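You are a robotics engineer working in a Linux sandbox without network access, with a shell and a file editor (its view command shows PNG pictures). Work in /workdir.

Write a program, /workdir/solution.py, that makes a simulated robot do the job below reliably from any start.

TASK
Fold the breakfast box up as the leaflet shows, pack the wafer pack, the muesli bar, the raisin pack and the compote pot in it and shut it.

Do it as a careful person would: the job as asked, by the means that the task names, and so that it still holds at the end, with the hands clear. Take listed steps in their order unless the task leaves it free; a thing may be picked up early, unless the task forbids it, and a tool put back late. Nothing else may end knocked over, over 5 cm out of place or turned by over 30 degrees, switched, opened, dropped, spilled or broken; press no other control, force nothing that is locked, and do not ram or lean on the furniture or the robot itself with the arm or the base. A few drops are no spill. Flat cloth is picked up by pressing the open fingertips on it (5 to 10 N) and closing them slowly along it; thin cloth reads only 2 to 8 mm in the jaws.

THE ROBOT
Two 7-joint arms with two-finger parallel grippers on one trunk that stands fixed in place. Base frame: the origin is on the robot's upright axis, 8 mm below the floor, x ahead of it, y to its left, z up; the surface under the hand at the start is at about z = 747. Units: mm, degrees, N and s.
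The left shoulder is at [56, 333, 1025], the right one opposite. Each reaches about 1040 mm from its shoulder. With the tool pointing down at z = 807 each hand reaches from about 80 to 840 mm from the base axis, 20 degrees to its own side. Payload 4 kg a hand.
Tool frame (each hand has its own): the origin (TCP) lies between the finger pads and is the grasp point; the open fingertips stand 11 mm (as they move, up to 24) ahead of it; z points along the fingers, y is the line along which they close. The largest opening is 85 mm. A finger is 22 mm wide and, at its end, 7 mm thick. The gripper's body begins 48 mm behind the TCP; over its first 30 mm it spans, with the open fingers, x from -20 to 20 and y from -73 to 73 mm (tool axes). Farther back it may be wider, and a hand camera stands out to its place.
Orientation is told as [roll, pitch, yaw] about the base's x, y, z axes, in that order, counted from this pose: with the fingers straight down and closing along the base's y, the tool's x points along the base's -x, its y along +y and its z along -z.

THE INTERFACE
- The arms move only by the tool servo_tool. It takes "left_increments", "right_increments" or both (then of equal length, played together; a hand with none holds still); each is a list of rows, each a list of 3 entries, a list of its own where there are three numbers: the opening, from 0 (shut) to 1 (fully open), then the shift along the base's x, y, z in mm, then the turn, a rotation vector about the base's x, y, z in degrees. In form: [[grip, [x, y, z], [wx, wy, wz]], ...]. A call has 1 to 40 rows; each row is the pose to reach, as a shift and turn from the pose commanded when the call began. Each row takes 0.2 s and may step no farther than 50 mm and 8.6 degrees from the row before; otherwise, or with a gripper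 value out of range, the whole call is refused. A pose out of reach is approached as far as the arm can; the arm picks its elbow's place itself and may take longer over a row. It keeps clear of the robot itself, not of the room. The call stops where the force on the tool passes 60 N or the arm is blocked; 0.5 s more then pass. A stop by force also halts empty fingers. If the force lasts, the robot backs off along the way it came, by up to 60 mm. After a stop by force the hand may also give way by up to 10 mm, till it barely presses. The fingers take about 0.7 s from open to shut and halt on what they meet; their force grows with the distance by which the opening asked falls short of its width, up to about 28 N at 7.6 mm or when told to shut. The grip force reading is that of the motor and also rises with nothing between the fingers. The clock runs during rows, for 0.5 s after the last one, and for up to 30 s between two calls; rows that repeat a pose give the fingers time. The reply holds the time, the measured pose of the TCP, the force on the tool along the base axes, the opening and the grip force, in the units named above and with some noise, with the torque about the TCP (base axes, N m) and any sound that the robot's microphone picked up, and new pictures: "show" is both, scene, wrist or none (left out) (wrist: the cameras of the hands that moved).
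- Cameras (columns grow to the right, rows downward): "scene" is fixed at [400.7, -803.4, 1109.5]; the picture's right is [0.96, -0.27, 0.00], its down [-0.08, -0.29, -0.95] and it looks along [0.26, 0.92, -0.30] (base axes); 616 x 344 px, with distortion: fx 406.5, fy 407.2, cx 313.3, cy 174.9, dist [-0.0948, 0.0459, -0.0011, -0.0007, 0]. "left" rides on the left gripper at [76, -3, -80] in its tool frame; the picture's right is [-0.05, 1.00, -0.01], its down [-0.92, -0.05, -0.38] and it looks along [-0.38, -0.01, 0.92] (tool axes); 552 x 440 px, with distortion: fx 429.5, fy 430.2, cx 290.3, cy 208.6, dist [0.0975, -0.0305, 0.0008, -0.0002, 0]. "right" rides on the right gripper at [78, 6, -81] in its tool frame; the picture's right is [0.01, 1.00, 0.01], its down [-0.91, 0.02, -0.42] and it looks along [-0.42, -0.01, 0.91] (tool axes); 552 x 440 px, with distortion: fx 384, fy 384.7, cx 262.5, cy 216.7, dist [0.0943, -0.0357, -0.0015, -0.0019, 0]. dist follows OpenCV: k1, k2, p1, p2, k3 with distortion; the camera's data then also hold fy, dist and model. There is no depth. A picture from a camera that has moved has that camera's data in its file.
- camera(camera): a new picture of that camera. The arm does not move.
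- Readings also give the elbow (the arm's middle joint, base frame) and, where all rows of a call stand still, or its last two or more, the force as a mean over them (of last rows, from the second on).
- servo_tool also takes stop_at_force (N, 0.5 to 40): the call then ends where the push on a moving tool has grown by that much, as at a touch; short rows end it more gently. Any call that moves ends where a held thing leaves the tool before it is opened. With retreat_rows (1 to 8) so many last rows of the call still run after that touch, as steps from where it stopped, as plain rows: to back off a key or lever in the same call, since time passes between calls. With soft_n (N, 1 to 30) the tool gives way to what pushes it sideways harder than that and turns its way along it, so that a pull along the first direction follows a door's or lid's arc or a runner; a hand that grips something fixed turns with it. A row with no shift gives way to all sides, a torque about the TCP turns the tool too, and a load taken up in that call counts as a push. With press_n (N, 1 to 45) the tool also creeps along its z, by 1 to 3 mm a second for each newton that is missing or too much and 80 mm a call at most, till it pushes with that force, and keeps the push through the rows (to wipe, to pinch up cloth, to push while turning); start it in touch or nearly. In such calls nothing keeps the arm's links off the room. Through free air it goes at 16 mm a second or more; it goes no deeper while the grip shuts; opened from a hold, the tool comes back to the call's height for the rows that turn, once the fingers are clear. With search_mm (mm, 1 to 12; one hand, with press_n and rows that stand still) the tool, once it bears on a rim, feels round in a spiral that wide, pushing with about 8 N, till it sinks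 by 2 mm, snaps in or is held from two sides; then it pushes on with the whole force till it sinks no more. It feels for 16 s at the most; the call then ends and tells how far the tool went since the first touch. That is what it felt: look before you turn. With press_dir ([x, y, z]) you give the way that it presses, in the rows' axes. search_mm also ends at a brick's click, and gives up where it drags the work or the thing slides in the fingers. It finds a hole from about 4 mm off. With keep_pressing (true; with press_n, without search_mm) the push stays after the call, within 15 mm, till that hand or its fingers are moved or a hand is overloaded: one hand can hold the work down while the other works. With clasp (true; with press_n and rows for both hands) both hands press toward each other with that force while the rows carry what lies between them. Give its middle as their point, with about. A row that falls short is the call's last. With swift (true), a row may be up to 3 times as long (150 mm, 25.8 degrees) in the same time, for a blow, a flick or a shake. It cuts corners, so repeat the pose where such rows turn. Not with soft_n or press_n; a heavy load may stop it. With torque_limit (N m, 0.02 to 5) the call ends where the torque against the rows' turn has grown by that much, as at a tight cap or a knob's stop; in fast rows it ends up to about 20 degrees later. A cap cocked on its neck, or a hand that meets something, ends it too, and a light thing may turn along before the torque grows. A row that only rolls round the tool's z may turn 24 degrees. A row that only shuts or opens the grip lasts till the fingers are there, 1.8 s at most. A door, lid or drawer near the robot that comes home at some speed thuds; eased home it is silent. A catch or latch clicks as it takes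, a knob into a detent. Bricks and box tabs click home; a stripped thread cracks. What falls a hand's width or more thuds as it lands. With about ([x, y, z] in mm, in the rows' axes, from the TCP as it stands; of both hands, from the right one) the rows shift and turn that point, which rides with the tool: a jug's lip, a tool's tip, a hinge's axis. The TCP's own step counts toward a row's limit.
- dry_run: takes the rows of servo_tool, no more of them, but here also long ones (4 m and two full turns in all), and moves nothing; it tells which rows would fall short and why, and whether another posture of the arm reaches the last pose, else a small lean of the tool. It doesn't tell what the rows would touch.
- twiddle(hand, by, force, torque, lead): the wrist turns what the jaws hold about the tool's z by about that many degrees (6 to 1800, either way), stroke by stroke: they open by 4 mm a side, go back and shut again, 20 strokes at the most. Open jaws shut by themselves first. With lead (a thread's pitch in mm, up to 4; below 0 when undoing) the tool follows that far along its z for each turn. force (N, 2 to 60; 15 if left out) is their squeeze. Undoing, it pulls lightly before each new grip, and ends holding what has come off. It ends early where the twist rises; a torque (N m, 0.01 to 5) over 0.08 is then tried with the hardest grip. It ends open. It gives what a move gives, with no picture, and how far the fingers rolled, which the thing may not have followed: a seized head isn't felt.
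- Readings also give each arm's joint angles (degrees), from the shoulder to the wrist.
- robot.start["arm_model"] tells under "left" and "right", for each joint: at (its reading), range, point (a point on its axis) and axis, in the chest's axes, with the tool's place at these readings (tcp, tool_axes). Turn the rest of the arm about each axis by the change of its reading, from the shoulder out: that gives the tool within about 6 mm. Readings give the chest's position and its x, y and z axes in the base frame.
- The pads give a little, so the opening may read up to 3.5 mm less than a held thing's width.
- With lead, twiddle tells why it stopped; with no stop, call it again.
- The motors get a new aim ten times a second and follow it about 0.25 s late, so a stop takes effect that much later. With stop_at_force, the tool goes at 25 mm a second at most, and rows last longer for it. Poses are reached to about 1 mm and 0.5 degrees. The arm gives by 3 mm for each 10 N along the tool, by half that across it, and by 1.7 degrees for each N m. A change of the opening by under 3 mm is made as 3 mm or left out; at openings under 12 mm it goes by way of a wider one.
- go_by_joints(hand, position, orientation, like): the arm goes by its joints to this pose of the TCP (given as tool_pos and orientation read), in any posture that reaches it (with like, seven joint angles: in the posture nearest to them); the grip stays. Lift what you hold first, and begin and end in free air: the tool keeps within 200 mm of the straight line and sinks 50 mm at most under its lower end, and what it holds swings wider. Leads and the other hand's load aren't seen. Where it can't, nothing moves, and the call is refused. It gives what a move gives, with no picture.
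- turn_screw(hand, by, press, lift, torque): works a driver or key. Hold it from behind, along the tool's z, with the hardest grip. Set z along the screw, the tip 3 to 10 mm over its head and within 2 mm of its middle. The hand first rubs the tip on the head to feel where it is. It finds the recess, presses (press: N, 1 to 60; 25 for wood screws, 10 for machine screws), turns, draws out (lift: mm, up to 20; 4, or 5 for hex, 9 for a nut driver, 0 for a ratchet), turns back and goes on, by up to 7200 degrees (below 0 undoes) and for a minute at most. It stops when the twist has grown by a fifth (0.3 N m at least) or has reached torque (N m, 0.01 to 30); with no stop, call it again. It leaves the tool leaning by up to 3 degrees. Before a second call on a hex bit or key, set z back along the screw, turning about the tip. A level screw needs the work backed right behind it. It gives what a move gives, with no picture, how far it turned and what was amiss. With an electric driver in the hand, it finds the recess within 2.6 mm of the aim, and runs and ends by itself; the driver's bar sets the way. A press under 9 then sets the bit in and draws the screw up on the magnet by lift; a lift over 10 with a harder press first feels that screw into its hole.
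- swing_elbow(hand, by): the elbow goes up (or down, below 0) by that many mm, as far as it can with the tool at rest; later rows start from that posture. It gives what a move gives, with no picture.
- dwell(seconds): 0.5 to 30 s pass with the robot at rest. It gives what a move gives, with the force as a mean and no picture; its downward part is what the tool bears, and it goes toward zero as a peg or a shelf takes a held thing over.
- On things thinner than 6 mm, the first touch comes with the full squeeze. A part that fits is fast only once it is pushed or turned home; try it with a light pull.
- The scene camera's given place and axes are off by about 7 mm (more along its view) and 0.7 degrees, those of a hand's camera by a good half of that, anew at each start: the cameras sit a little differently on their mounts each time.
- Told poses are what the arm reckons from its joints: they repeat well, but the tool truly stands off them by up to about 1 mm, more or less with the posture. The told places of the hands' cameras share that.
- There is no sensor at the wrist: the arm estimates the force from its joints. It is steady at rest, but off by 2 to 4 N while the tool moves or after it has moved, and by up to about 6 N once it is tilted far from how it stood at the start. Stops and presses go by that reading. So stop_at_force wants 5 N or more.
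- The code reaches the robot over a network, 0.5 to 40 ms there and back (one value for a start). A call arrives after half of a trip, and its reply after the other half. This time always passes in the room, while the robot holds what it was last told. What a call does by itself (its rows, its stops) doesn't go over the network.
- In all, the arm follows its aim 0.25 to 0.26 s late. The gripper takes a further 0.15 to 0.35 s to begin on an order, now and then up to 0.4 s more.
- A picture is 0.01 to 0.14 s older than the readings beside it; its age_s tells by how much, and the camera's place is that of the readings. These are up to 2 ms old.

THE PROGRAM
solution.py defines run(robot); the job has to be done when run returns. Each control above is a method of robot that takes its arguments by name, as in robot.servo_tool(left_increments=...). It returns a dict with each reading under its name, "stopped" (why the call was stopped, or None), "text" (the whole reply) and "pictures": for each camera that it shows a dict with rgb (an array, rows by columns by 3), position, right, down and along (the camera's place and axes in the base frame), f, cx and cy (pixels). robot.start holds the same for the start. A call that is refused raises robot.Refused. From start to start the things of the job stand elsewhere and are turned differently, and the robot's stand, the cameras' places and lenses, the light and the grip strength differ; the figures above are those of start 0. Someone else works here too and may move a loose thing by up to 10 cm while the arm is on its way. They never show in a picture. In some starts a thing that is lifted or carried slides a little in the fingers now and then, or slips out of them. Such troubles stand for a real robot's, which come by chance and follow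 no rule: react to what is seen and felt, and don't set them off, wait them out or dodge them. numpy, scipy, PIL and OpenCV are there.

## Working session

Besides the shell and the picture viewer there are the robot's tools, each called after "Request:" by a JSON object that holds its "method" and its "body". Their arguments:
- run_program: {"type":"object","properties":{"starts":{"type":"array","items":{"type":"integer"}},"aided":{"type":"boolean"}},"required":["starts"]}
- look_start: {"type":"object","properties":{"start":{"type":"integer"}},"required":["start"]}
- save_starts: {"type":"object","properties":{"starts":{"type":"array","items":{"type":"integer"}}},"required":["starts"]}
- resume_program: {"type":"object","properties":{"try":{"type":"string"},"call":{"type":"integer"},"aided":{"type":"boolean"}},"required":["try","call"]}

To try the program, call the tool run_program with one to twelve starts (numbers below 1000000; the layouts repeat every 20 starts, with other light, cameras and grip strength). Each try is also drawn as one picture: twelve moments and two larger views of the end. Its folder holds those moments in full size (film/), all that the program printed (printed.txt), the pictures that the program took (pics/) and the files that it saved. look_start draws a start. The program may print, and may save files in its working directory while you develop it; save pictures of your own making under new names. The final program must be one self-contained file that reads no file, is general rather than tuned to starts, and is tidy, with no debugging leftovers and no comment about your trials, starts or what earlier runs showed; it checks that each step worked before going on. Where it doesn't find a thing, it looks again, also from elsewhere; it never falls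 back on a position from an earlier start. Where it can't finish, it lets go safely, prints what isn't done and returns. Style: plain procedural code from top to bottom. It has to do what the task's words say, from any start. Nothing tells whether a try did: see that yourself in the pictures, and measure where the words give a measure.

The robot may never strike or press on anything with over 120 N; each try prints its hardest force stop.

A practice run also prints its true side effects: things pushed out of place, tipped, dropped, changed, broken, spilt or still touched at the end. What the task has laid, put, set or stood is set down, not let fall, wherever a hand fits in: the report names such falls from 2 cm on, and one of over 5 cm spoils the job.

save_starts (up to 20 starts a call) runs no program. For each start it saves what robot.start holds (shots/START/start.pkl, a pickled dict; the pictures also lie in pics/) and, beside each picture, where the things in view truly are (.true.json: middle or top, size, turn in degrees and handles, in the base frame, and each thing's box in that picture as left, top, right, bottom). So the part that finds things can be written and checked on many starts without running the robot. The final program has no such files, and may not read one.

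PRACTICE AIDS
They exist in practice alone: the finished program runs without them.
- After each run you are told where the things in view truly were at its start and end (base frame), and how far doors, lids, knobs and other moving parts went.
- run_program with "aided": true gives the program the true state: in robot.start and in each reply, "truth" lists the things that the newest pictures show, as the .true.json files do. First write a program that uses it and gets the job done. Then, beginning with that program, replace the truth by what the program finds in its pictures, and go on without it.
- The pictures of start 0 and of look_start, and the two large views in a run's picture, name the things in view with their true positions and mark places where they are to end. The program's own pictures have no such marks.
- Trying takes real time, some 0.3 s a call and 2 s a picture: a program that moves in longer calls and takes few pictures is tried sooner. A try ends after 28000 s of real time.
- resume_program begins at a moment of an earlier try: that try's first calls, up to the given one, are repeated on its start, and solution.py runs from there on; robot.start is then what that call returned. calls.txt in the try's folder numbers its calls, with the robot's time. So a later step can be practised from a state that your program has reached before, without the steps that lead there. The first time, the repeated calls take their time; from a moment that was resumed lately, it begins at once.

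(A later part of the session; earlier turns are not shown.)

```bash
cd /workdir && cat dev/see.py
```

```text
# ---------------------------------------------------------------- pictures

def robot_balls(own):
    """Balls (centre, radius) that cover both arms as they stand; of the hand own, just the fingers."""
    balls = []
    for hand in HANDS:
        tcp, axes = told_pose(S["last"], hand)
        opening = min(85.0, S["last"][hand + "_opening"])
        local = [(0, s * (opening / 2 + out), tip_reach(opening) - back, r) for s in (-1, 1)
                 for out, back, r in ((5, 5, 15), (6, 16, 15), (7, 28, 15), (16, 48, 26), (18, 70, 28))]
        if hand != own:
            local += [(0, 0, -z, 52) for z in range(80, 320, 33)] + [(78, y, -95, 36) for y in (-30, 0, 30)] + [(-45, 0, -95, 36)]
            wrist, elbow = tcp - WRIST * axes[:, 2], np.array(S["last"][hand + "_elbow"], float)
            balls += [(*(wrist + (elbow - wrist) * t), 62) for t in np.linspace(0, 1, 9)]
        balls += [(*(tcp + axes @ b[:3]), b[3]) for b in local]
    return np.array(balls)


def corrected(pic, fix):
    """The picture with its camera shifted (mm) and turned (mrad) in the camera's own axes."""
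    position, axes = pic["told"]
    right, down, along = cv2.Rodrigues(np.asarray(fix[3:], float) / 1000)[0] @ axes
    return {**pic, "position": position + fix[:3] @ axes, "right": right, "down": down, "along": along}


def prepared(pic, camera):
    axes = np.array([pic["right"], pic["down"], pic["along"]], float)
    pic = {**pic, "camera": camera, "told": (np.array(pic["position"], float), axes)}
    rgb = cv2.GaussianBlur(pic["rgb"].astype(np.float32), (0, 0), 0.7) + 12
    r, g, b = np.log(rgb).transpose(2, 0, 1)
    pic["tint"], pic["light"] = np.dstack([r - b, g - (r + b) / 2]), np.log(rgb.mean(2))
    rows, cols = r.shape
    grid = np.dstack(np.meshgrid(np.arange(1.5, cols, 4), np.arange(1.5, rows, 4)))
    balls = robot_balls(camera)
    to_ball = balls[:, :3] - pic["told"][0]
    far = np.linalg.norm(to_ball, axis=1)
    hit = rays(pic, grid.reshape(-1, 2)) @ to_ball.T > np.sqrt(np.maximum(far ** 2 - balls[:, 3] ** 2, 1))
    pic["open"] = cv2.resize((~hit.any(1)).reshape(grid.shape[:2]).astype(np.float32), (cols, rows))
    pic["open"][[0, 1, -2, -1]] = pic["open"][:, [0, 1, -2, -1]] = 0
    return corrected(pic, S["fix"].get(camera, np.zeros(6)))


def take(camera):
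    return prepared(S["robot"].camera(camera=camera)["pictures"][camera], camera)


def rays(pic, pixels):
    matrix = np.array([[pic["f"], 0, pic["cx"]], [0, pic.get("fy", pic["f"]), pic["cy"]], [0, 0, 1]], float)
    flat = cv2.undistortPoints(np.asarray(pixels, float)[:, None], matrix, np.array(pic.get("dist", np.zeros(5)), float))[:, 0]
    out = np.c_[flat, np.ones(len(flat))] @ np.array([pic["right"], pic["down"], pic["along"]], float)
    return out / np.linalg.norm(out, axis=1, keepdims=True)


def sample(image, pixels):
    pixels = np.asarray(pixels, np.float32)
    if pixels.ndim == 2:
        return sample(image, pixels[None])[0]
    return cv2.remap(image, pixels[..., 0], pixels[..., 1], cv2.INTER_LINEAR, borderValue=0)


def level_grid(middle, half, cell, z):
    xs, ys = (middle[k] + np.arange(-half[k], half[k] + cell / 2, cell) for k in (0, 1))
    return np.dstack([*np.meshgrid(xs, ys, indexing="ij"), np.full((len(xs), len(ys)), z)])


def learn_table_tint(pics):
    """The commonest tint on the work top, for each camera: all colours are told against it."""
    grid = level_grid((600, 0), (220, 560), 5, S["table"])
    for camera in {p["camera"] for p in pics}:
        tints = []
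        for pic in (p for p in pics if p["camera"] == camera):
            pixels = project(pic, grid)
            tints.append(sample(cv2.blur(pic["tint"], (3, 3)), pixels)[(sample(pic["open"], pixels) > 0.99) & (sample(pic["light"], pixels) > 4.2)])
        tints = np.vstack(tints)
        tints = tints[tints[:, 0] < np.percentile(tints[:, 0], 15) + 0.15]
        S["grey"][camera] = np.median(tints, 0)


def tint(pic):
    return pic["tint"] - S["grey"][pic["camera"]].astype(np.float32)


def card_map(pic):
    """About 1 on brown card and 0 on the table."""
    warm, green = tint(pic).transpose(2, 0, 1)
    return np.clip(np.minimum(warm / S["brown"].get(pic["camera"], 0.34), 1.15) - 6 * np.maximum(np.abs(green - 0.15 * warm) - 0.12, 0), 0, None).astype(np.float32)


# ---------------------------------------------------------------- the box

def set_box(x, y, yaw):
    """The box frame: u away from the robot, v toward the front wall, w up from the table."""
    v = np.array([-np.sin(np.radians(yaw)), np.cos(np.radians(yaw)), 0])
    S["box"] = np.array([x, y, yaw], float)
    S["origin"], S["axes"] = np.array([x, y, S["table"]]), np.column_stack([np.cross(v, W) * np.sign(v[1] or 1), v, W])
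    S["front"], S["back"] = HANDS if v[1] >= 0 else HANDS[::-1]


def world(points):
    return S["origin"] + np.asarray(points, float) @ S["axes"].T


def in_box(points):
    return (np.asarray(points, float) - S["origin"]) @ S["axes"]


def folded(angles):
    """For each panel its corners in the box frame: first those of the outer face, then those of the inner."""
    frames, corners = {None: (np.eye(3), np.zeros(3))}, {}
    for name, (parent, out, at, outline) in PANELS.items():
        turn, shift = frames[parent]
        if angles.get(name):
            step, pivot = rot(np.cross(out, W), angles[name]), out * at + 1.5 * W
            turn, shift = turn @ step, shift + turn @ (pivot - step @ pivot)
        frames[name] = turn, shift
        corners[name] = np.array([(*p, w) for w in (0, 3) for p in outline]) @ turn.T + shift
    return corners


def draw_solids(shape, solids):
    mask = np.zeros(shape, np.float32)
    for pixels in solids:
        cv2.fillConvexPoly(mask, cv2.convexHull(np.round(np.clip(pixels, -2000, 2000) * 16).astype(np.int32)), 1, shift=4)
    return mask


def along_edges(pic, starts, ends, spacing):
    """Points along these edges, with their pixels and the edges' normals in the picture."""
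    points, ways = [], []
    for a, b in zip(starts, ends):
        n = int(np.linalg.norm(b - a) / spacing)
        points.append(a + np.outer((np.arange(n) + 0.5) / max(n, 1), b - a))
        ways.append(np.tile(unit(b - a), (n, 1)))
    points = np.vstack(points)
    pixels = project(pic, points)
    way = project(pic, points + np.vstack(ways)) - pixels
    return points, pixels, way[:, ::-1] * [1, -1] / (np.linalg.norm(way, axis=1, keepdims=True) + 1e-9)


def outline_matches(pic, skip, search):
    """Points of the box's outline (box frame), each with the pixel nearby where the card really ends, and the normal."""
    solids = {name: world(c) for name, c in folded(S["angles"]).items()}
    flat = {name: project(pic, c) for name, c in solids.items()}
    mask = draw_solids(pic["light"].shape, flat.values())
    rings = [solids[n][cv2.convexHull(flat[n].astype(np.float32), returnPoints=False)[:, 0]] for n in solids if n not in skip]
    points, pixels, normals = along_edges(pic, np.vstack(rings), np.vstack([np.roll(r, -1, 0) for r in rings]), 5)
    steps = np.arange(-search - 3, search + 3.1, 0.5)
    lines = pixels[:, None] + steps[:, None] * normals[:, None]
    beyond = pixels[:, None] + np.array([3, 5, 8])[:, None] * normals[:, None]
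    seen = (sample(mask, beyond).max(1) < 0.5) & (sample(pic["open"], lines).min(1) > 0.9)
    mean = cv2.blur(sample(card_map(pic), lines), (5, 1))
    inner, outer = mean[:, 3:-9], mean[:, 9:-3]
    drop = inner - outer
    k = np.clip((drop * (1 - 0.3 * (steps[6:-6] / search) ** 2)).argmax(1), 1, drop.shape[1] - 2)
    i = np.arange(len(k))
    a, b, c = drop[i, k - 1], drop[i, k], drop[i, k + 1]
    offset = steps[k + 6] + 0.5 * np.clip((c - a) / (2 * np.maximum(2 * b - a - c, 1e-3)), -1, 1)
    good = seen & (b > 0.3) & (outer[i, k] < 0.5)
    return in_box(points[good]), (pixels + offset[:, None] * normals)[good], normals[good], seen.sum()


def fit_box(pics, skip=(), cameras=(), searches=(14, 6, 3), height=False):
    """Fits the box's place to its outline; also the mounts of these cameras and the table's height if asked.
    Gives the share of the outline that was found where it should be, or 0 if too little of it is in view."""
    for search in searches:
        matches = [outline_matches(corrected(p, S["fix"].get(p["camera"], np.zeros(6))), skip, search) for p in pics]
        if sum(len(m[0]) for m in matches) < 25:
            return 0.0
        first = np.r_[S["box"], S["table"], *[S["fix"].get(c, np.zeros(6)) for c in cameras]]

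        def misses(x):
            S["table"] = x[3] if height else first[3]
            set_box(*x[:3])
            S["fix"].update(zip(cameras, x[4:].reshape(-1, 6).copy()))
            off = [((project(corrected(p, S["fix"].get(p["camera"], np.zeros(6))), world(m[0])) - m[1]) * m[2]).sum(1)
                   for p, m in zip(pics, matches)]
            return np.concatenate(off)

        x, stiff = first.copy(), np.r_[0.1, 0.1, 0.3, 0.1, [0.6, 0.6, 0.6, 0.3, 0.3, 0.3] * len(cameras)]
        for _ in range(4):
            slopes = np.column_stack([misses(x + 0.01 * e) for e in np.eye(len(x))])
            off = misses(x)
            weight = 1 / np.sqrt(1 + (off / (search / 5)) ** 2)
            slopes = (slopes - off[:, None]) / 0.01 * weight[:, None]
            pull = stiff * (x - np.r_[first[:4], np.zeros(len(x) - 4)])
            x = x - np.linalg.lstsq(np.vstack([slopes, np.diag(stiff)]), np.r_[off * weight, pull], rcond=None)[0]
        off = misses(x)
    firm = np.linalg.svd(slopes[:, :3] / [1, 1, 2.5], compute_uv=False)[-1] > 1.2
    return firm * (np.abs(off) < 1.5).sum() / sum(m[3] for m in matches)


def search_box(pics, yaws):
    """Puts the box where its shadow, as each camera would cast it on the table, covers the card best."""
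    cell, (x0, y0, _) = 5, S["box"]
    grid = level_grid((x0, y0), (650, 750), cell, S["table"])
    maps = []
    for pic in pics:
        pixels = project(pic, grid)
        maps.append(sample((2 * np.clip(2 * card_map(pic) - 0.5, 0, 1) - 1) * pic["open"], pixels))
    best, solids = (-np.inf, None), folded(S["angles"]).values()
    for yaw in yaws:
        set_box(x0, y0, yaw)
        score = 0
        for pic, seen in zip(pics, maps) if any(S["angles"].values()) else [(pics[0], np.clip(sum(maps), -1, 1))]:
            eye = pic["position"] - S["origin"]
            cast = [eye + (c @ S["axes"].T - eye) * eye[2] / np.maximum(eye[2] - c[:, 2:], 20) for c in solids]
            mask = draw_solids((161, 161), [c[:, 1::-1] / cell + 80 for c in cast])
            pattern = 2.5 * mask - 1.5 * cv2.dilate(mask, np.ones((9, 9))) - 0.6 * cv2.erode(mask, np.ones((13, 13)))
            score = score + cv2.matchTemplate(seen, pattern, cv2.TM_CCORR)
        i, j = np.unravel_index(score.argmax(), score.shape)
        best = max(best, (score[i, j], (*grid[i + 80, j + 80, :2], yaw)))
    set_box(*best[1])


# ---------------------------------------------------------------- the table

def slopes_of(pic):
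    """Slopes of the three colours along the picture's columns and rows, as shares of the brightness thereabouts."""
    if "slopes" not in pic:
        rgb = cv2.GaussianBlur(pic["rgb"].astype(np.float32), (0, 0), 0.8)
        level = cv2.GaussianBlur(rgb.mean(2), (0, 0), 8)[..., None] + 20
        pic["slopes"] = [cv2.Sobel(rgb, cv2.CV_32F, *d, scale=1 / 8) / level for d in ((1, 0), (0, 1))]
    return pic["slopes"]


def contrast(pic, pixels, normals):
    across, down = slopes_of(pic)
    return np.linalg.norm(sample(across, pixels) * normals[..., :1] + sample(down, pixels) * normals[..., 1:], axis=-1) / 1.7


def to_map(points):
    return ((np.asarray(points, float)[..., :2] - MAP_CORNER) / MAP_CELL)[..., ::-1]


def disc(radius):
    n = 2 * int(round(radius / MAP_CELL)) + 1
    return cv2.getStructuringElement(cv2.MORPH_ELLIPSE, (n, n))


def plain(pic, card):
    """Pixels that show nothing but smooth table, or smooth card as well."""
    smooth = np.hypot(*[cv2.GaussianBlur(s.mean(2), (0, 0), 0.7) for s in slopes_of(pic)]) < 0.022
    warm, green = cv2.blur(tint(pic), (5, 5)).transpose(2, 0, 1)
    brown = (warm > 0.15) & (warm < 0.9) & (np.abs(green - 0.15 * warm) < 0.1)
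    return smooth & ((np.hypot(warm, green) < 0.1) | (brown & card))


def map_table(pics):
    """The bare top round the flat blank, the blank's own place included, as a mask."""
    grid = level_grid(MAP_CORNER + MAP_HALF, MAP_HALF, MAP_CELL, S["table"])
    blank = draw_solids(grid.shape[:2], [to_map(world(c)) for c in folded({}).values()]).astype(np.uint8)
    top = np.zeros_like(blank)
    for pic in pics:
        bare = sample(plain(pic, False) * pic["open"], project(pic, grid)) > 0.9
        labels = cv2.connectedComponents(cv2.erode(bare.astype(np.uint8), disc(10)))[1]
        beside = np.bincount(labels[cv2.dilate(blank, disc(26)) > 0], minlength=labels.max() + 1) > 30
        top |= cv2.dilate((beside[labels] & (labels > 0)).astype(np.uint8), disc(14))
    return top, cv2.dilate(blank, disc(10))


def near_edge(top):
    """The table's near edge as a point and the normal into the table."""
    columns = np.flatnonzero(top.any(0))
    rim = MAP_CORNER + MAP_CELL * np.c_[top.argmax(0)[columns], columns]
    best = (-np.inf,)
    for angle in np.radians(np.arange(-30, 30, 0.5)):
        depth = rim @ [np.cos(angle), np.sin(angle)]
        for at in np.percentile(depth, [5, 15, 30, 45]):
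            best = max(best, ((np.abs(depth - at) < 5).sum() - (depth < at - 15).sum(), at, angle))
    normal = np.array([np.cos(best[2]), np.sin(best[2]), 0])
    return best[1] * normal, normal


# ---------------------------------------------------------------- the food

def food_corners(name, place, floor=0.0):
    """place: x, y, the heading of its length in degrees, length, width, height."""
    x, y, yaw, length, width, height = place
    if name == POT:
        ring = [(np.cos(a) * width / 2, np.sin(a) * width / 2) for a in np.arange(20) * np.pi / 10]
    else:
        ring = [(a * length / 2, b * width / 2) for a, b in ((1, 1), (-1, 1), (-1, -1), (1, -1))]
    return np.array([(*p, w) for w in (0, height) for p in ring]) @ rot(W, yaw).T + [x, y, S["table"] + floor]


def colour_map(pic, name):
    warm, green = tint(pic).transpose(2, 0, 1)
    off = np.abs((np.degrees(np.arctan2(green, warm)) - FOOD[name][1] + 180) % 360 - 180)
    strength = np.clip((np.hypot(warm, green) - 0.1) / 0.2, 0, 1) * np.clip((24 - off) / 8, 0, 1)
    return (strength * (pic["light"] > 3.6) * pic["open"]).astype(np.float32)


def colour_spots(pics, name, middle, half):
    """Up to three places within half of middle where the pictures show this food's colour."""
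    grid = level_grid(middle, half, 4, S["table"] + FOOD[name][0][2])
    seen = [cv2.GaussianBlur(sample(colour_map(p, name), project(p, grid)), (0, 0), 3.5) for p in pics]
    score = (np.max(seen, 0) + 0.2 * np.sum(seen, 0)) * sample(S["top"].astype(np.float32), to_map(grid))
    spots = []
    while len(spots) < 3 and score.max() > 0.06:
        spots.append(grid[np.unravel_index(score.argmax(), score.shape)])
        score[np.linalg.norm(grid - spots[-1], axis=2) < 55] = 0
    return spots


def fit_food(pics, name, spot, size, reach=30):
    """The place of a food of about this size within reach of spot, and the share of its outline that fits."""
    cell, maps = 1.5, []
    grid = level_grid(spot, (reach + 90,) * 2, cell, S["table"] + size[2])
    pics = [p for p in pics if sample(p["open"], project(p, grid[40:-40, 40:-40])).mean() > 0.6]
    for pic in pics:
        pixels = project(pic, grid)
        ground = cv2.erode((sample(plain(pic, True).astype(np.float32), pixels) > 0.5).astype(np.uint8), np.ones((3, 3)))
        _, labels, stats, _ = cv2.connectedComponentsWithStats(ground, connectivity=4)
        ground = cv2.dilate(ground * (stats[labels, 4] * cell ** 2 > 5000), np.ones((5, 5)))
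        maps.append((1 - 2 * ground.astype(np.float32) + sample(colour_map(pic, name), pixels)) * sample(pic["open"], pixels))
    best, middle = (-np.inf, None), grid[len(grid) // 2, len(grid) // 2]
    for yaw in range(0, 180, 180 if name == POT else 4) if pics else ():
        corners, score = food_corners(name, (*middle[:2], yaw, *size)) - middle, 0
        for pic, seen in zip(pics, maps):
            eye = pic["position"] - middle
            cast = eye + (corners - eye) * eye[2] / (eye[2] - corners[:, 2:])
            mask = draw_solids((121, 121), [cast[:, 1::-1] / cell + 60])
            score = score + cv2.matchTemplate(seen, 2 * mask - cv2.dilate(mask, np.ones((11, 11))), cv2.TM_CCORR)
        i, j = np.unravel_index(score.argmax(), score.shape)
        best = max(best, (score[i, j], (*grid[i + 60, j + 60, :2], yaw, *size)))
    return trim_food(pics, name, best[1]) if pics else (None, 0.0)


def trim_food(pics, name, place, floor=0.0):
    """Draws a roughly known place onto the outermost sharp edges round it."""
    place, usual = np.array(place, float), np.array(place, float)
    for search in (7, 4, 2.5):
        rows, sought = [], 0
        corners = food_corners(name, place, floor)
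        for pic in pics:
            scale = pic["f"] / np.linalg.norm(corners[0] - pic["position"])
            ring = corners[cv2.convexHull(project(pic, corners).astype(np.float32), returnPoints=False)[:, 0]]
            points, pixels, normals = along_edges(pic, ring, np.roll(ring, -1, 0), 3)
            steps = np.linspace(-search, search, 41) * scale
            lines = pixels[:, None] + steps[:, None] * normals[:, None]
            sharp = contrast(pic, lines, normals[:, None])
            peaks = (sharp >= cv2.dilate(sharp, np.ones((1, 5)))) & (sharp > np.maximum(0.02, 0.25 * sharp.max(1, keepdims=True)))
            peaks[:, [0, -1]] = False
            seen = sample(pic["open"], lines).min(1) > 0.9
            turn = rot(W, place[2])
            local = (points - [*place[:2], 0]) @ turn * [1, 1, 0]
            grow = [np.outer(local[:, k] / place[3 + k], turn[:, k]) for k in (0, 1)]
            ways = [U, V, np.radians(np.cross(W, local @ turn.T)), *grow] if name != POT else [U, V, 0 * U, 0 * U, sum(grow)]
            slopes = [((project(pic, points + way) - pixels) * normals).sum(1) for way in ways]
            rows.append(np.column_stack([*slopes, steps[40 - peaks[:, ::-1].argmax(1)]])[seen & peaks.any(1)])
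            sought += max(seen.sum(), 0.7 * len(seen))
        rows, stiff, change = np.vstack(rows), np.array([0.05, 0.05, 0.05, 0.4, 0.4]), np.zeros(5)
        for spread in (search, search / 2, 1, 1):
            weight = 1 / np.sqrt(1 + ((rows[:, 5] - rows[:, :5] @ change) / spread) ** 2)
            change = np.linalg.lstsq(np.vstack([rows[:, :5] * weight[:, None], np.diag(stiff)]),
                                     np.r_[rows[:, 5] * weight, stiff * (usual - place)[:5]], rcond=None)[0]
        place[:5] += np.clip(change, -12, 12)
        place[3] = place[4] if name == POT else place[3]
    likely = np.abs(place[3:5] / usual[3:5] - 1).max() < 0.16
    return place, likely * (np.abs(rows[:, 5] - rows[:, :5] @ change) < 1.5).sum() / sought
```

```bash
cd /workdir && cat dev/xp.py && cat dev/e2.py && cat dev/e3.py
```

```text
U, V, W = np.eye(3)
SHORT={'right side':'Rs','left side':'Ls','right front ear':'Rfe','left front ear':'Lfe','right back ear':'Rbe','left back ear':'Lbe','front wall':'Fw','wall top':'Top','inner wall':'In','back wall':'Bw','lid':'Lid','right lid wing':'Rw','left lid wing':'Lw','lid flap':'Fl'}
def frame_from_truth(reply):
    T={t['name']:t for t in flat_truth(reply)}
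    b=T['breakfast box']; R=rot(W,b['yaw'])
    v=-R[:,1]; mirror=v[1]<0
    u=np.cross(v,W)*(-1 if mirror else 1)
    S['F']=np.column_stack([u,v,W]); S['O']=np.array([b['centre'][0],b['centre'][1],b['centre'][2]-1.5]); S['mirror']=mirror
    S['front'],S['back']=('right','left') if mirror else ('left','right')
def flat_truth(reply):
    t=reply.get('truth',[])
    if isinstance(t,dict): t=t.get('things',t)
    return t
def P(tip,z=(0,0,-1),x=(1,0,0),g=0.0,off=(0,0)):
    axes=tool_axes(S['F']@np.asarray(z,float),S['F']@np.asarray(x,float))
    oy=off[1]*(-1 if S['mirror'] else 1)
    return S['O']+S['F']@np.asarray(tip,float)-axes@np.array([off[0],oy,tip_reach(g)]),axes,g
def tipW(h):
    p,a=told_pose(S['last'],h); return S['F'].T@(p+a[:,2]*tip_reach(min(85,S['last'][h+'_opening']))-S['O'])
def r1(x): return np.round(x,1).tolist()
def log(tag,cams=('scene',),both=False):
    L=S['last']; s=f"{tag} t={L['time']:.0f}"
    for h in (HANDS if both else S.get('moved',HANDS)):
        s+=f" {h[0]}{r1(tipW(h))} F{r1(S['F'].T@np.array(L[h+'_contact_force']))} o{L[h+'_opening']}"
    if L['stopped']: s+=' STOP '+str(L['stopped'])[:60]
    for line in L['text'].split('\n'):
        pass
    seen={}
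    for c in cams:
        for t in flat_truth(S['robot'].camera(camera=c)): seen[t['name']]=t
    for n,k in SHORT.items():
        t=seen.get('breakfast box '+n)
        if t and abs(t['now']-S.setdefault('shown',{}).get(k,0))>1.2: s+=f" {k}={t['now']:.0f}"; S['shown'][k]=t['now']
        if t: S.setdefault('ang',{})[k]=t['now']
    b=seen.get('breakfast box')
    if b:
        d=S['F'].T@(np.array(b['centre'])-S['O']); yaw=(b['yaw']-np.degrees(np.arctan2(S['F'][0,1],-S['F'][1,1]))+180)%360-180
        s+=f" box{r1(d)} {yaw:.0f}"+(f" tilt{b['tilt']}" if b['tilt'] else '')
    open('log.txt','a').write(s+'\n')
def lean(deg,az):
    """tool z for a hand whose body leans by deg toward azimuth az (0 = +u, 90 = +v)"""
    a,b=np.radians(deg),np.radians(az)
    return -np.array([np.sin(a)*np.cos(b),np.sin(a)*np.sin(b),np.cos(a)])
def pad_corners(g,s):
    ys=(-7-g/2,7+g/2) if s==0 else (s*g/2,s*(g/2+7))
    return np.array([[x,y,0] for x in (-11,11) for y in ys],float)
def E(point,n,z,x,g=0.0,s=0):
    """pose whose finger has its lowest corner at point's height and its foremost corner (along n) at point"""
    axes=tool_axes(S['F']@np.asarray(z,float),S['F']@np.asarray(x,float))
    nn=S['F']@np.asarray(n,float)
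    if s: s=s*(1 if axes[:,1]@nn<0 else -1)
    c=pad_corners(g,s)@axes.T
    o=c.mean(0); o=o+nn*((c-o)@nn).max(); o[2]=c[:,2].min()
    return S['O']+S['F']@np.asarray(point,float)-o-axes[:,2]*tip_reach(g),axes,g
def retruth():
    r=S['robot'].camera(camera='scene'); z=S['O'][2]; frame_from_truth(r); S['O'][2]=z
def note(s): open('log.txt','a').write(s+'\n')
def ang(name,cams=('scene',)):
    for c in cams:
        t=[t for t in flat_truth(S['robot'].camera(camera=c)) if t['name']=='breakfast box '+name]
        if t: return t[0]['now']

_move=move
def move(*a,**k):
    r=_move(*a,**k); S['moved']=list(a[0])
    for l in r['text'].split('\n'):
        if 'reach' in l or 'stopped in' in l or 'heard' in l: note('   !! '+l[:150])
    import pickle
    with open('data.pkl','ab') as f:
        pickle.dump({'cmd':dict(S['cmd']),'k':k,'hands':list(a[0]),**{n:v for n,v in r.items() if n not in ('pictures','truth')}},f)
    return r
def go(hand,pose):
    return jump(hand,pose,easy_posture(hand,pose))
def PU(h,pose,f): return pushing(h,pose,S['F']@np.asarray(f,float))
def hold_base(h,t,force=42,v=45):
    z=lean(25,90*t)
    move({h:[P([0,v*t,110],z),P([0,v*t,12],z)]})
    move({h:[P([0,v*t,3],z),PU(h,P([0,v*t,2.5],z),[0,0,-force])]},step=8)
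def unhold(h,t):
    z=lean(25,90*t)
    move({h:[P([0,45*t,12],z),P([0,60*t,120],z)]},step=20)
def setup():
    frame_from_truth(S['robot'].start)
    Fh,Bh=S['front'],S['back']
    go(Bh,P([0,-220,200],lean(10,-90))); go(Fh,P([0,200,200],lean(25,90)))
    move({h:(*S['cmd'][h][:2],0.0) for h in HANDS})
    hold_base(Fh,1,45,15); log('held')
def side(s):
    Bh=S['back']; C=('scene',Bh)
    def Q(u,w,n=0,up=0,v=-40,ln=10): return PU(Bh,E([s*u,v,w],-s*U,lean(ln,-90),U,36),[-s*n,0,up])
    raise_edge(Bh,[s*96.5,15,0],s*U,V,53,36,U,15,3)
    move({Bh:[Q(110,35,7,2,-15,3),Q(96,38,6,0,-25,6),Q(74,39,5,-3),Q(62,30,3,-4),Q(56.5,21,2,-5)]},step=10); S['robot'].dwell(seconds=5); log('over',C)
    move({Bh:[Q(62,30),Q(80,50),Q(110,62),Q(110,90,v=-80)]},step=20); log('rel',C); assert S['ang'].get('Rs' if s<0 else 'Ls',0)>60
    if s<0: move({Bh:[Q(0,120,v=-130),Q(-160,120,v=-100)]})
def sides():
    side(-1); side(1); retruth()
def ear(h,s,t,sigma=88,top=155):
    sg=np.radians(sigma); a=np.array([s*np.cos(sg),0,np.sin(sg)]); e0=t*V; n0=np.array([-s*np.sin(sg),0,np.cos(sg)])
    hinge=np.array([s*96.5,t*83.2,1.5])+a*30
    z=lean(8,90*t)
    def at(e,r=40,gap=0):
        e=np.radians(e); d=e0*np.cos(e)+n0*np.sin(e); m=-e0*np.sin(e)+n0*np.cos(e)
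        return P(hinge+r*d-m*(1.5+gap+11*abs(m[0])+10*abs(m[1])),z)
    p=at(-60,gap=8)
    move({h:[(p[0]+[0,0,60],*p[1:]),p]})
    move({h:[at(e) for e in list(range(-45,top,15))+[top]]},step=15); S['robot'].dwell(seconds=3); log('ear',(h,'scene'))
    p=at(110,gap=8)
    move({h:[at(135),p,(p[0]+[0,0,65],*p[1:])]},step=20); log('rel',(h,'scene'))
def ears():
    Fh,Bh=S['front'],S['back']
    move({Fh:P([0,15,20],lean(25,90))},step=15); move({Fh:[P([0,45,12],lean(25,90)),PU(Fh,P([0,45,2.5],lean(25,90)),[0,0,-35])]},step=12); retruth()
    ear(Bh,1,-1); ear(Bh,-1,-1)
    unhold(Fh,1); move({Fh:P([0,140,130],lean(10,90))}); retruth(); hold_base(Bh,-1,35)
    ear(Fh,-1,1); ear(Fh,1,1); retruth()
STAGES=[setup,sides,ears]
def raise_edge(hand,hinge,out,along,radius,g,x,push,lift,top=46,shut=True):
    """A: finger toward +along, at hinge; B: the other."""
    F=S['F']; hinge=np.asarray(hinge,float); gap=g+6
    def at(f,r,w,n,up,rise,ahead,op=g):
        e=unit(along*gap+W*rise-out*ahead); o=unit(out-e*(out@e)); o[2]=0; o=unit(o-e*(o@e))
        z=np.cross(e,o); z*=-np.sign(z[2])
        tip=hinge+out*r+W*w+(along*0 if f>0 else -along*gap)+o*11-e*f*(op/2+3)
        return PU(hand,P(tip,z,o*np.sign(o@x),op),-out*n+W*up)
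    R=radius
    move({hand:[at(1,R+10,90,0,0,-1,5),at(1,R+10,8,0,0,-1,5)]})
    move({hand:[at(1,R+8,0,0,-3,-1,5),at(1,R,-0.5,0,-4,-1,5),at(1,R,-0.5,push,-4,-1,5)]},step=5); log('press',())
    r=np.sqrt(R*R-49)
    move({hand:[at(1,r,7,push,lift/2,7,5),at(1,r,7,push,lift/2,7,0),at(-1,r,0,push*.8,lift/2,7,-5)]},step=4,turn=3); log('swap',(hand,'scene'))
    if top<20:
        move({hand:at(-1,R*np.cos(np.radians(top)),R*np.sin(np.radians(top))-7,push*.7,lift,7,-5)},step=20); return
    move({hand:[at(-1,R*np.cos(np.radians(a)),R*np.sin(np.radians(a))-7,push*.7,lift,7*k,-5*k,g*k if shut else g) for a,k in ((14,1),(22,1),(30,.7),(38,.35),(top,0))]},step=R/7); log('arc',(hand,'scene'))
def wall1():
    Fh=S['front']
    for s in (1,-1):
        Q=lambda u,w,n=0:PU(Fh,E([s*u,55,w],-s*U,lean(10,90),U),[-s*n,0,0])
        move({Fh:[Q(120,95),Q(120,40),Q(97,40,4),Q(110,42),Q(110,95)]}); log('nudge',(Fh,'scene'))
        if s>0: move({Fh:P([0,110,100],lean(10,90))})
    raise_edge(Fh,[21,86.6,0],V,U,109.7,36,V,12,1.5,top=48,shut=False); assert S['ang']['Fw']>15
    move({Fh:[E([0,86.6+100*np.cos(a),100*np.sin(a)],-V,lean(0,0),V,36) for a in np.radians([54,64])]},step=15,hold=3); log('64',(Fh,'scene'))
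    move({Fh:E([0,205,85],-V,lean(0,0),V,36)}); log('rest',(Fh,'scene'))
def K(v,w,ln,g,f=(0,0,0),k=1):
    """k=1: outer finger's inner face at (v,w); 0: middle"""
    sg=1 if P([0,0,0])[1][:,1]@S['F'][:,1]>0 else -1
    return PU(S['front'],P([0,v,w],lean(ln,90),U,g,off=(0,k*sg*g/2)),f)
def wall2():
    Fh=S['front']; C=(Fh,'scene')
    move({Fh:[K(210,80,40,50),K(204,22,40,50)]})
    move({Fh:[K(170,24,40,50),K(128,31,40,50),K(128,31,40,28),K(128.5,30.5,40,6)]},step=15,hold=1); log('fork',C)
    move({Fh:[K(131,28,20,6,k=0),K(135,24,0,6,k=0),K(138,14,-40,6,(0,2,-6),k=0)]},step=15); S['robot'].dwell(seconds=3); log('bent',C)
    move({Fh:[K(140,26,15,6,k=0),K(146,28,25,45,k=0),K(150,10,45,85)]},step=15); log('rest',C)
def wall3():
    Fh=S['front']; C=(Fh,'scene')
    def A(a,ln,g): a=np.radians(a); return K(86.6+47*np.cos(a)+1.5*np.sin(a),1.5+47*np.sin(a),ln,g,(0,-5*np.sin(a),5*np.cos(a)))
    move({Fh:[A(10,45,85),A(30,52,85),A(50,60,85),A(70,66,85),A(88,66,85)]},step=12); log('raised',C)
    move({Fh:[A(89,68,g) for g in range(82,45,-4)]},hold=1); log('g46',C)
    move({Fh:[K(89,47,40,47,(0,-2,-3)),K(89,45,15,46,(0,0,-8))]},turn=5); log('lean15',C)
    move({Fh:[K(89,42,0,44,(0,0,-8))]},turn=5); log('lean0',C)
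    for w,g in ((29,37),(22,26),(20,16),(20,0)):
        move({Fh:K(88.5,w,0,g,(0,0,-g/6)) if g else K(83.2,20,0,0,k=0)},step=4,hold=1); log(f'shut{g}',C)
    S['last']=S['robot'].dwell(seconds=3); log('wait',C)
    move({Fh:K(88.5,27,0,30)},hold=6); log('open',C)
STAGES=[setup,sides,ears,wall1,wall2,wall3]
```

```bash
cd /workdir && cat dev/e4.py && cat dev/e5.py
```

```text
def wall4():
    Fh=S['front']; C=(Fh,'scene')
    move({Fh:[K(88.5,22,0,26,(0,0,-4)),K(88.5,14,0,26,(0,0,-4)),K(88.5,4.5,0,27,(0,0,-4))]},step=4,hold=1); log('low',C)
    move({Fh:[K(88.5,4.5,0,18),K(83.2,4.5,0,0,k=0)]},step=3,hold=5); log('shut',C); note(S['last']['text'][-300:])
    move({Fh:K(83.2,9,0,0,k=0)},step=1,hold=2); log('drag',C)
    move({Fh:K(83.2,4,0,0,(0,0,-8),k=0)},step=2,hold=2); log('push',C)
    move({Fh:K(83.2,8,0,30,k=0)},hold=4); log('open',C)
    move({Fh:K(83.2,80,0,30,k=0)}); log('up',C)
STAGES+=[wall4]
def crease(h,hinge,out,along,R,x,top,wait):
    C=(h,'scene'); hinge=np.array(hinge,float)
    raise_edge(h,hinge+along*21,out,along,R,36,x,15,3)
    r=R-10
    def Q(a,f=6,r=r):
        a=np.radians(a); d=out*np.cos(a)+W*np.sin(a); m=-out*np.sin(a)+W*np.cos(a)
        return PU(h,E(hinge-along*21+W*1.5+d*r-m*1.5,-out,lean(0,0),x),m*f)
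    move({h:[Q(a) for a in list(range(60,top,20))+[top]]},step=12); S['robot'].dwell(seconds=wait); log('over',C)
    p=Q(top*.4,0,R+5)
    move({h:[Q(a,0) for a in range(top-25,50,-30)]+[p,(p[0]+[0,0,50],*p[1:])]},step=20); log('rel',C)
def seat():
    Fh,Bh=S['front'],S['back']; C=(Fh,'scene')
    move({Fh:P([0,82,70])},hold=3); move({Fh:[P([0,82,57]),PU(Fh,P([0,82,56]),[0,0,-20])]},step=4); log('seat',C)
    move({Fh:P([0,82,110])}); log('seated',C)
    unhold(Bh,-1); move({Bh:P([0,-370,120],lean(0,0),-V)}); retruth()
def shift():
    Fh=S['front']
    move({Fh:[P([0,83,80],g=30),P([0,83,35],g=30)]}); move({Fh:P([0,83,35],g=0)},hold=3); move({Fh:P([90,113,35],g=0)},step=15)
    move({Fh:P([90,113,35],g=30)},hold=3); move({Fh:[P([90,113,110],g=30),P([90,100,110],g=0)]}); retruth()
def flaps():
    Fh,Bh=S['front'],S['back']; z=lean(20,90)
    move({Fh:[P([0,-200,110],z),P([0,-200,12],z)]}); move({Fh:[P([0,-200,3],z),PU(Fh,P([0,-200,2.5],z),[0,0,-42])]},step=8); log('held'); retruth()
    crease(Bh,[0,-302.6,0],-V,U,44.4,-V,100,0.5)
    for s in (1,-1):
        move({Bh:P([0,-340,110],lean(0,0),U)})
        crease(Bh,[s*92.1,-236,0],s*U,V,45.4,U,175,4)
    move({Fh:[P([0,-200,12],z),P([0,-200,110],z),P([0,0,110],z)],Bh:[S['cmd'][Bh],S['cmd'][Bh],P([0,-340,110],lean(0,0),-V)]},step=20); retruth()
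    z=lean(15,90)
    move({Fh:[P([0,0,12],z)]}); move({Fh:[P([0,0,3],z),PU(Fh,P([0,0,2.5],z),[0,0,-30])]},step=8); log('held'); retruth()
STAGES+=[seat,shift,flaps]

def VB(v,w,ln,g,f=(0,0,0),k=1):
    a=np.radians(ln); e=V*np.cos(a)+W*np.sin(a)
    return PU(S['back'],P(np.array([0,v,w])+k*e*g/2,lean(ln,-90),U,g),f)
def VL(l,f=(0,6,-2),g=80,w=38):
    h=54.5+1.5*np.tan(np.radians(l/2))-w
    return VB(-88.1,w,90-l+np.degrees(np.arcsin(h*np.sin(np.radians(l))/g)),g,f)
def lidup():
    Fh,Bh=S['front'],S['back']; C=(Bh,'scene')
    def G(b,l,f,g,at=16):
        a=np.radians(np.cumsum([b,l,f])); L=np.array([53,163,at])
        return VB(-86.6-L@np.cos(a),1.5+L@np.sin(a),90-b-l-f,g,k=0)
    move({Bh:[G(0,0,52,34,110),G(0,0,52,34,22)]},step=20); move({Bh:G(0,0,52,0,20)},hold=2); log('pinch',C)
    move({Bh:[G(b,b*.3,52-b*.4,0,20) for b in (8,16,24,32,40,48,56,65)]},step=20,hold=4); log('lifted',C)
    move({Bh:G(65,19.5,26,30,20)},hold=3); move({Bh:[G(65,19.5,26,30,65),VB(-260,270,20,0,k=0),VB(-370,120,60,0,k=0),VB(-340,30,68,0,k=0)]},step=25); log('under',C)
    A=lambda a,r,ln=68:VB(-86.6-r*np.cos(np.radians(a)),r*np.sin(np.radians(a)),ln,0,k=0)
    move({Bh:[A(10,185),A(25,175),A(40,165),A(55,150)]},step=20); log('arc',C); assert S['ang']['Bw']>15
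    move({Bh:VB(-135,112,72,80,k=-1)},step=8); log('opened',C)
    move({Bh:VB(-88.1,38,72,80,(0,6,0))},step=8); S['robot'].dwell(seconds=5); log('up',C)
    move({Bh:[VB(-150,38,72,80),VB(-260,38,72,40)]},step=20); log('rel',C)
    z=lean(15,90); move({Fh:[P([0,0,12],z),P([0,10,120],z)]},step=15); retruth()
def close():
    Fh,Bh=S['front'],S['back']; C=(Bh,Fh,'scene')
    T=lambda v,w,n=0:PU(Fh,E([0,v,w],-V,lean(42,90),U),[0,-n,0])
    move({Fh:[T(110,100),T(100,30),T(88.6,30)]})
    move({Bh:[VB(-200,38,72,80),VB(-125,38,72,80)]},step=20);move({Bh:VB(-88.1,38,72,80,(0,6,0))},step=8); log('up',C)
    move({Bh:[VL(l) for l in (30,45,60)]},turn=4); log('60',C)
    move({Fh:[T(115,40),T(115,125),T(88,118)]},step=20); log('atflap',C)
    move({Fh:[T(82,100,2),T(76,84,4),T(67,72,6)],Bh:[VL(62),VL(66),VL(70)]},step=6); log('70',C)
    move({Fh:T(71,59,7),Bh:VL(79,(0,7,-6))},step=4); log('79',C)
    move({Fh:[T(90,62),T(95,105),T(55,105)]},step=15); log('off',C)
    move({Fh:PU(Fh,E([0,62,55],-V,lean(42,90),U),[0,0,-10]),Bh:VL(88)},step=6); log('90',C)
    S['robot'].dwell(seconds=5)
    move({Fh:T(70,120),Bh:VB(-130,100,14,80)},step=10); log('rel',C)
    for i in range(2): S['robot'].dwell(seconds=15); log('end',C)
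    note(str(S['ang']))
STAGES+=[lidup,close]
```

```bash
cd /workdir && cat dev/s1.py dev/lab.py dev/off.py tmp/c.py B L dev/harness.py
```

```text
def mount(hand):
    pic=S['start']['pictures'][hand]; p,a=told_pose(S['start'],hand)
    return a.T@(np.array(pic['position'])-p),a.T@np.array(pic['along'])
def looking(hand,target,dist,yaw,pitch=0):
    """yaw 0: camera on the far side of the tool"""
    a=rot(W,yaw)@rot(V,-pitch)@np.diag([1.0,-1,-1]); m,al=mount(hand)
    return np.asarray(target,float)-a@(m+dist*al),a,85.0
def shot(h,tag):
    r=S['robot'].camera(camera=h); p=dict(r['pictures'][h]); p['hand']=h; p['tool']=told_pose(S['last'],h); p['tag']=tag; p['opening']=S['last'][h+'_opening']
    p['truth']=flat_truth(r); S.setdefault('pics',[]).append(p)
def survey():
    T={t['name']:t for t in flat_truth(S['start'])}; frame_from_truth(S['start'])
    sd={'left':1,'right':-1}
    move({h:looking(h,[700,280*sd[h],745],600,180) for h in HANDS},step=45)
    for h in HANDS: shot(h,'a')
    for h in HANDS: go(h,looking(h,[480,280*sd[h],745],570,0,10))
    for h in HANDS: shot(h,'b')
    mid={S['front']:S['O']+S['F']@[0,40,0],S['back']:S['O']+S['F']@[0,-190,0]}
    for h in HANDS:
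        home=S['cmd'][h]; o=HANDS[h=='left']
        move({o:looking(o,[420,400*sd[o],745],450,0,0)},step=45)
        for yaw,pitch,d in ((-80,10,380),(0,20,400),(80,10,380)):
            move({h:looking(h,mid[h],d,yaw,pitch)},step=45,turn=8.4); shot(h,'c')
        p=P([-60,0,25]); move({h:[P([-60,0,120]),p]},step=45,turn=8.4)
        move({h:P([-60,0,-15])},step=2,stop_at_force=8); log('touch',()); S.setdefault('touch',{})[h]=(tipW(h),S['last'][h+'_contact_force'])
        move({h:[P([-60,0,40]),P([-60,0,250],g=85)]},step=45)
        for n in ('wafer pack','muesli bar','raisin pack','compote pot'):
            if n in T and T[n]['centre'][1]*sd[h]>0:
                c=np.array(T[n]['centre']); far=np.hypot(c[0]-56,c[1]-333*sd[h])
                move({h:looking(h,c,300,0,np.clip((far-560)/7,0,35))},step=45); shot(h,n)
    pickle.dump((S.pop('pics'),S['touch'],{k:v for k,v in S['start'].items()}),open('survey.pkl','wb'))
STAGES=[survey]
import sys,time; sys.path.insert(0,'/workdir/dev')
from off import *
for f in ('core','see'): exec(compile(open(f'/workdir/dev/{f}.py').read(),f'/workdir/dev/{f}.py','exec'))
import types
def load_survey(i):
    pics,touch,start=survey_data(i); begin(types.SimpleNamespace(start=start)); out=[]
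    out.append({**prepared(start['pictures']['scene'],'scene'),'tag':'s','hand':None})
    L=dict(start)
    for p in pics:
        for h in HANDS:
            if h==p['hand']: L[h+'_tool_pos']=p['tool'][0]; L[h+'_orientation']=Rot.from_matrix(p['tool'][1]@DOWN).as_euler('xyz',degrees=True)
            else: L[h+'_tool_pos']=[0,0,3000]; L[h+'_elbow']=[0,0,3500]
        S['last']=L; out.append(prepared(p,p['hand']))
    T=truth(i); z=T['breakfast box']['centre'][2]-1.5+np.mean([touch[h][0][2] for h in HANDS])-2.7
    return out,T,z
def draw_box(p,im=None):
    p=corrected(p,S['fix'].get(p['camera'],np.zeros(6)))
    im=cv2.resize(p['rgb'][:,:,::-1],None,fx=2,fy=2,interpolation=cv2.INTER_CUBIC) if im is None else im
    for c in folded(S['angles']).values():
        cv2.polylines(im,[np.round((project(p,world(c[len(c)//2:]))*2+.5)*16).clip(-1e5,1e5).astype(np.int32)],True,(0,0,255),1,cv2.LINE_AA,4)
    return im
def calibrated(i):
    pics,T,z=load_survey(i); far=[p for p in pics if p['tag'] in 'ab']
    learn_table_tint(far+pics[:1]); set_box(560,0,0); search_box(far,range(0,360,5)); c=S['box'].copy()
    q0=fit_box(far,cameras=HANDS,height=True); z0=S['table']
    near=[p for p in pics if p['tag']=='c']
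    q1=fit_box(far+near,cameras=HANDS,height=True); z1=S['table']
    for h in HANDS:
        S['brown'][h]=float(np.median(np.concatenate([tint(p)[...,0][draw_solids(p['light'].shape,[project(p,world(c_)) for c_ in folded({}).values()])*p['open']>.9] for p in near if p['camera']==h])))
    S['table']=z; set_box(*S['box']); q2=fit_box(far+near,cameras=HANDS,searches=(5,3))
    return [corrected(p,S['fix'].get(p['camera'],np.zeros(6))) for p in pics],T,(c,q0,q1,q2,z0-z,z1-z)
import json,glob,pickle,sys,numpy as np,cv2
sys.path.insert(0,'/workdir/dev')
def loadpic(p):
    d=json.load(open(p[:-4]+'.json')); d={k:(np.array(v,float) if isinstance(v,list) else v) for k,v in d.items()}
    d['rgb']=cv2.imread(p)[:,:,::-1].copy(); return d
def truth(i):
    T={}
    for c in ('scene','left','right'):
        for t in json.load(open(f'/workdir/shots/{i%20}/pics/000_{c}.true.json'))['things']: T[t['name']]=t
    return T
def lastrun(): return sorted(glob.glob('/workdir/runs/*'),key=lambda s:(int(s.split('/')[-1].split('_')[0])))[-1]
def sheet(ims,out,cols=3,w=600):
    ims=[cv2.resize(i,(w,int(w*i.shape[0]/i.shape[1])),interpolation=cv2.INTER_CUBIC if w>i.shape[1] else cv2.INTER_AREA) for i in ims]
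    rows=[]
    for k in range(0,len(ims),cols):
        r=ims[k:k+cols]; h=max(i.shape[0] for i in r)
        r=[np.pad(i,((0,h-i.shape[0]),(0,0),(0,0))) for i in r]+[np.zeros((h,w,3),np.uint8)]*(cols-len(r))
        rows.append(np.hstack(r))
    cv2.imwrite(out,np.vstack(rows))
def survey_data(i):
    d=sorted(glob.glob(f'/workdir/runs/03[78]_start{i}/**/survey.pkl',recursive=True))[-1]
    return pickle.load(open(d,'rb'))
exec(open('dev/lab.py').read())
def err(n,pl,t):
    if pl is None: return 'none'
    return '%.1f %.0f° %.0f %.0f'%(np.linalg.norm(pl[:2]-t['centre'][:2]),0 if n==POT else (pl[2]-t['yaw']+90)%180-90,pl[3]-t['size'][0],pl[4]-t['size'][1])
ims=[]
def show(p,n,pl,txt):
    if pl is None: return
    c=project(p,food_corners(n,pl)); m=c.mean(0); im=cv2.resize(cv2.getRectSubPix(p['rgb'][:,:,::-1].copy(),(190,190),tuple(map(float,m))),None,fx=2,fy=2)
    cv2.polylines(im,[cv2.convexHull((((c-m+94.5)*2+.5)*16).astype(np.int32))],True,(0,255,255),1,cv2.LINE_AA,4); cv2.putText(im,txt,(3,20),0,.7,(0,0,255),2); ims.append(im)
for i in range(10):
    pics,T,q=calibrated(i); t0=time.time()
    far=[p for p in pics if p['tag'] in 'abc']
    top,blank=map_table(far); e=near_edge(top); S['top']=cv2.morphologyEx(top|blank,cv2.MORPH_CLOSE,disc(45)); S['top']=cv2.dilate(S['top'],disc(30))
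    o=f'{i} e{np.linalg.norm(e[0]):.0f}'
    for n in FOOD:
        sp=colour_spots(far,n,MAP_CORNER+MAP_HALF,MAP_HALF); F=[fit_food(far,n,s,FOOD[n][0]) for s in sp]
        o+=f" |{n[0]} "+','.join(f'{q:.2f}'[1:] if q<.995 else '1' for _,q in F)+' '+(err(n,max(F,key=lambda f:f[1])[0],T[n]) if F else '')
        c=[p for p in pics if p['tag']==n]; pl,q=fit_food(c,n,np.array(T[n]['centre'])+[8,-8,0],FOOD[n][0]); o+=f' c{q:.2f} '+err(n,pl,T[n])
        if q<.8 or abs(pl[3:5]-T[n]['size'][:2]).max()>3: show(c[0],n,pl,f'{i}c {q:.2f}')
        for pl,q in F:
            if q>.6 and np.linalg.norm(pl[:2]-T[n]['centre'][:2])>4: show([p for p in far if p['tag']=='a'][int(pl[1]<0)],n,pl,f'{i}{n[0]} {q:.2f}')
    print(o,f'{time.time()-t0:.1f}s')
sheet(ims,'tmp/a.png',8,240)
#!/usr/bin/env python3
# B files... [-r run stage] [-u stage]
import sys,glob,base64,pickle,argparse
a=argparse.ArgumentParser(); a.add_argument('files',nargs='+'); a.add_argument('-r',nargs=2); a.add_argument('-u'); a=a.parse_args()
src=''.join(open(f'/workdir/dev/{f}.py').read()+'\n' for f in ['core','xp']+a.files+['harness'])
res=None
if a.r:
    d=glob.glob(f'/workdir/runs/{a.r[0]}*')[0]
    b=open(glob.glob(f'{d}/**/state_{a.r[1]}.pkl',recursive=True)[0],'rb').read()
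    res=(a.r[1],base64.b64encode(b).decode()); print('try',d.split('/')[-1],'call',pickle.loads(b)['calls'])
src+=f'RESUME={res!r}\nUNTIL={a.u!r}\n'
compile(src,'solution.py','exec'); open('/workdir/solution.py','w').write(src)
#!/bin/bash
d=$(ls -d /workdir/runs/* | sort -t/ -k4 -n | tail -1); [ -n "$1" ] && d=$(ls -d /workdir/runs/$1*|head -1)
cat $(find $d -name log.txt)
import pickle, base64
def _counted(robot):
    import types
    ns = types.SimpleNamespace(start=robot.start, Refused=robot.Refused)
    for name in ('servo_tool','camera','dry_run','go_by_joints','dwell','swing_elbow'):
        def call(_n=name, **kw):
            r = getattr(robot, _n)(**kw); S['calls'] = S.get('calls', 0) + 1
            return r
        setattr(ns, name, call)
    return ns
def checkpoint(tag):
    S['last'] = S['robot'].dwell(seconds=0.5)
    pickle.dump({k: v for k, v in S.items() if k not in ('robot', 'last')}, open(f'state_{tag}.pkl', 'wb'))
    note(f"== {tag} call {S['calls']} t={S['last']['time']}")
def run(robot):
    robot = _counted(robot)
    begin(robot)
    names = [f.__name__ for f in STAGES]
    first = 0
    if RESUME:
        S.update(pickle.loads(base64.b64decode(RESUME[1])))
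        first = names.index(RESUME[0]) + 1
    for f in STAGES[first:]:
        try: f()
        except Exception:
            import traceback; note(traceback.format_exc()[-700:]); return
        checkpoint(f.__name__)
        if f.__name__ == UNTIL: break
```

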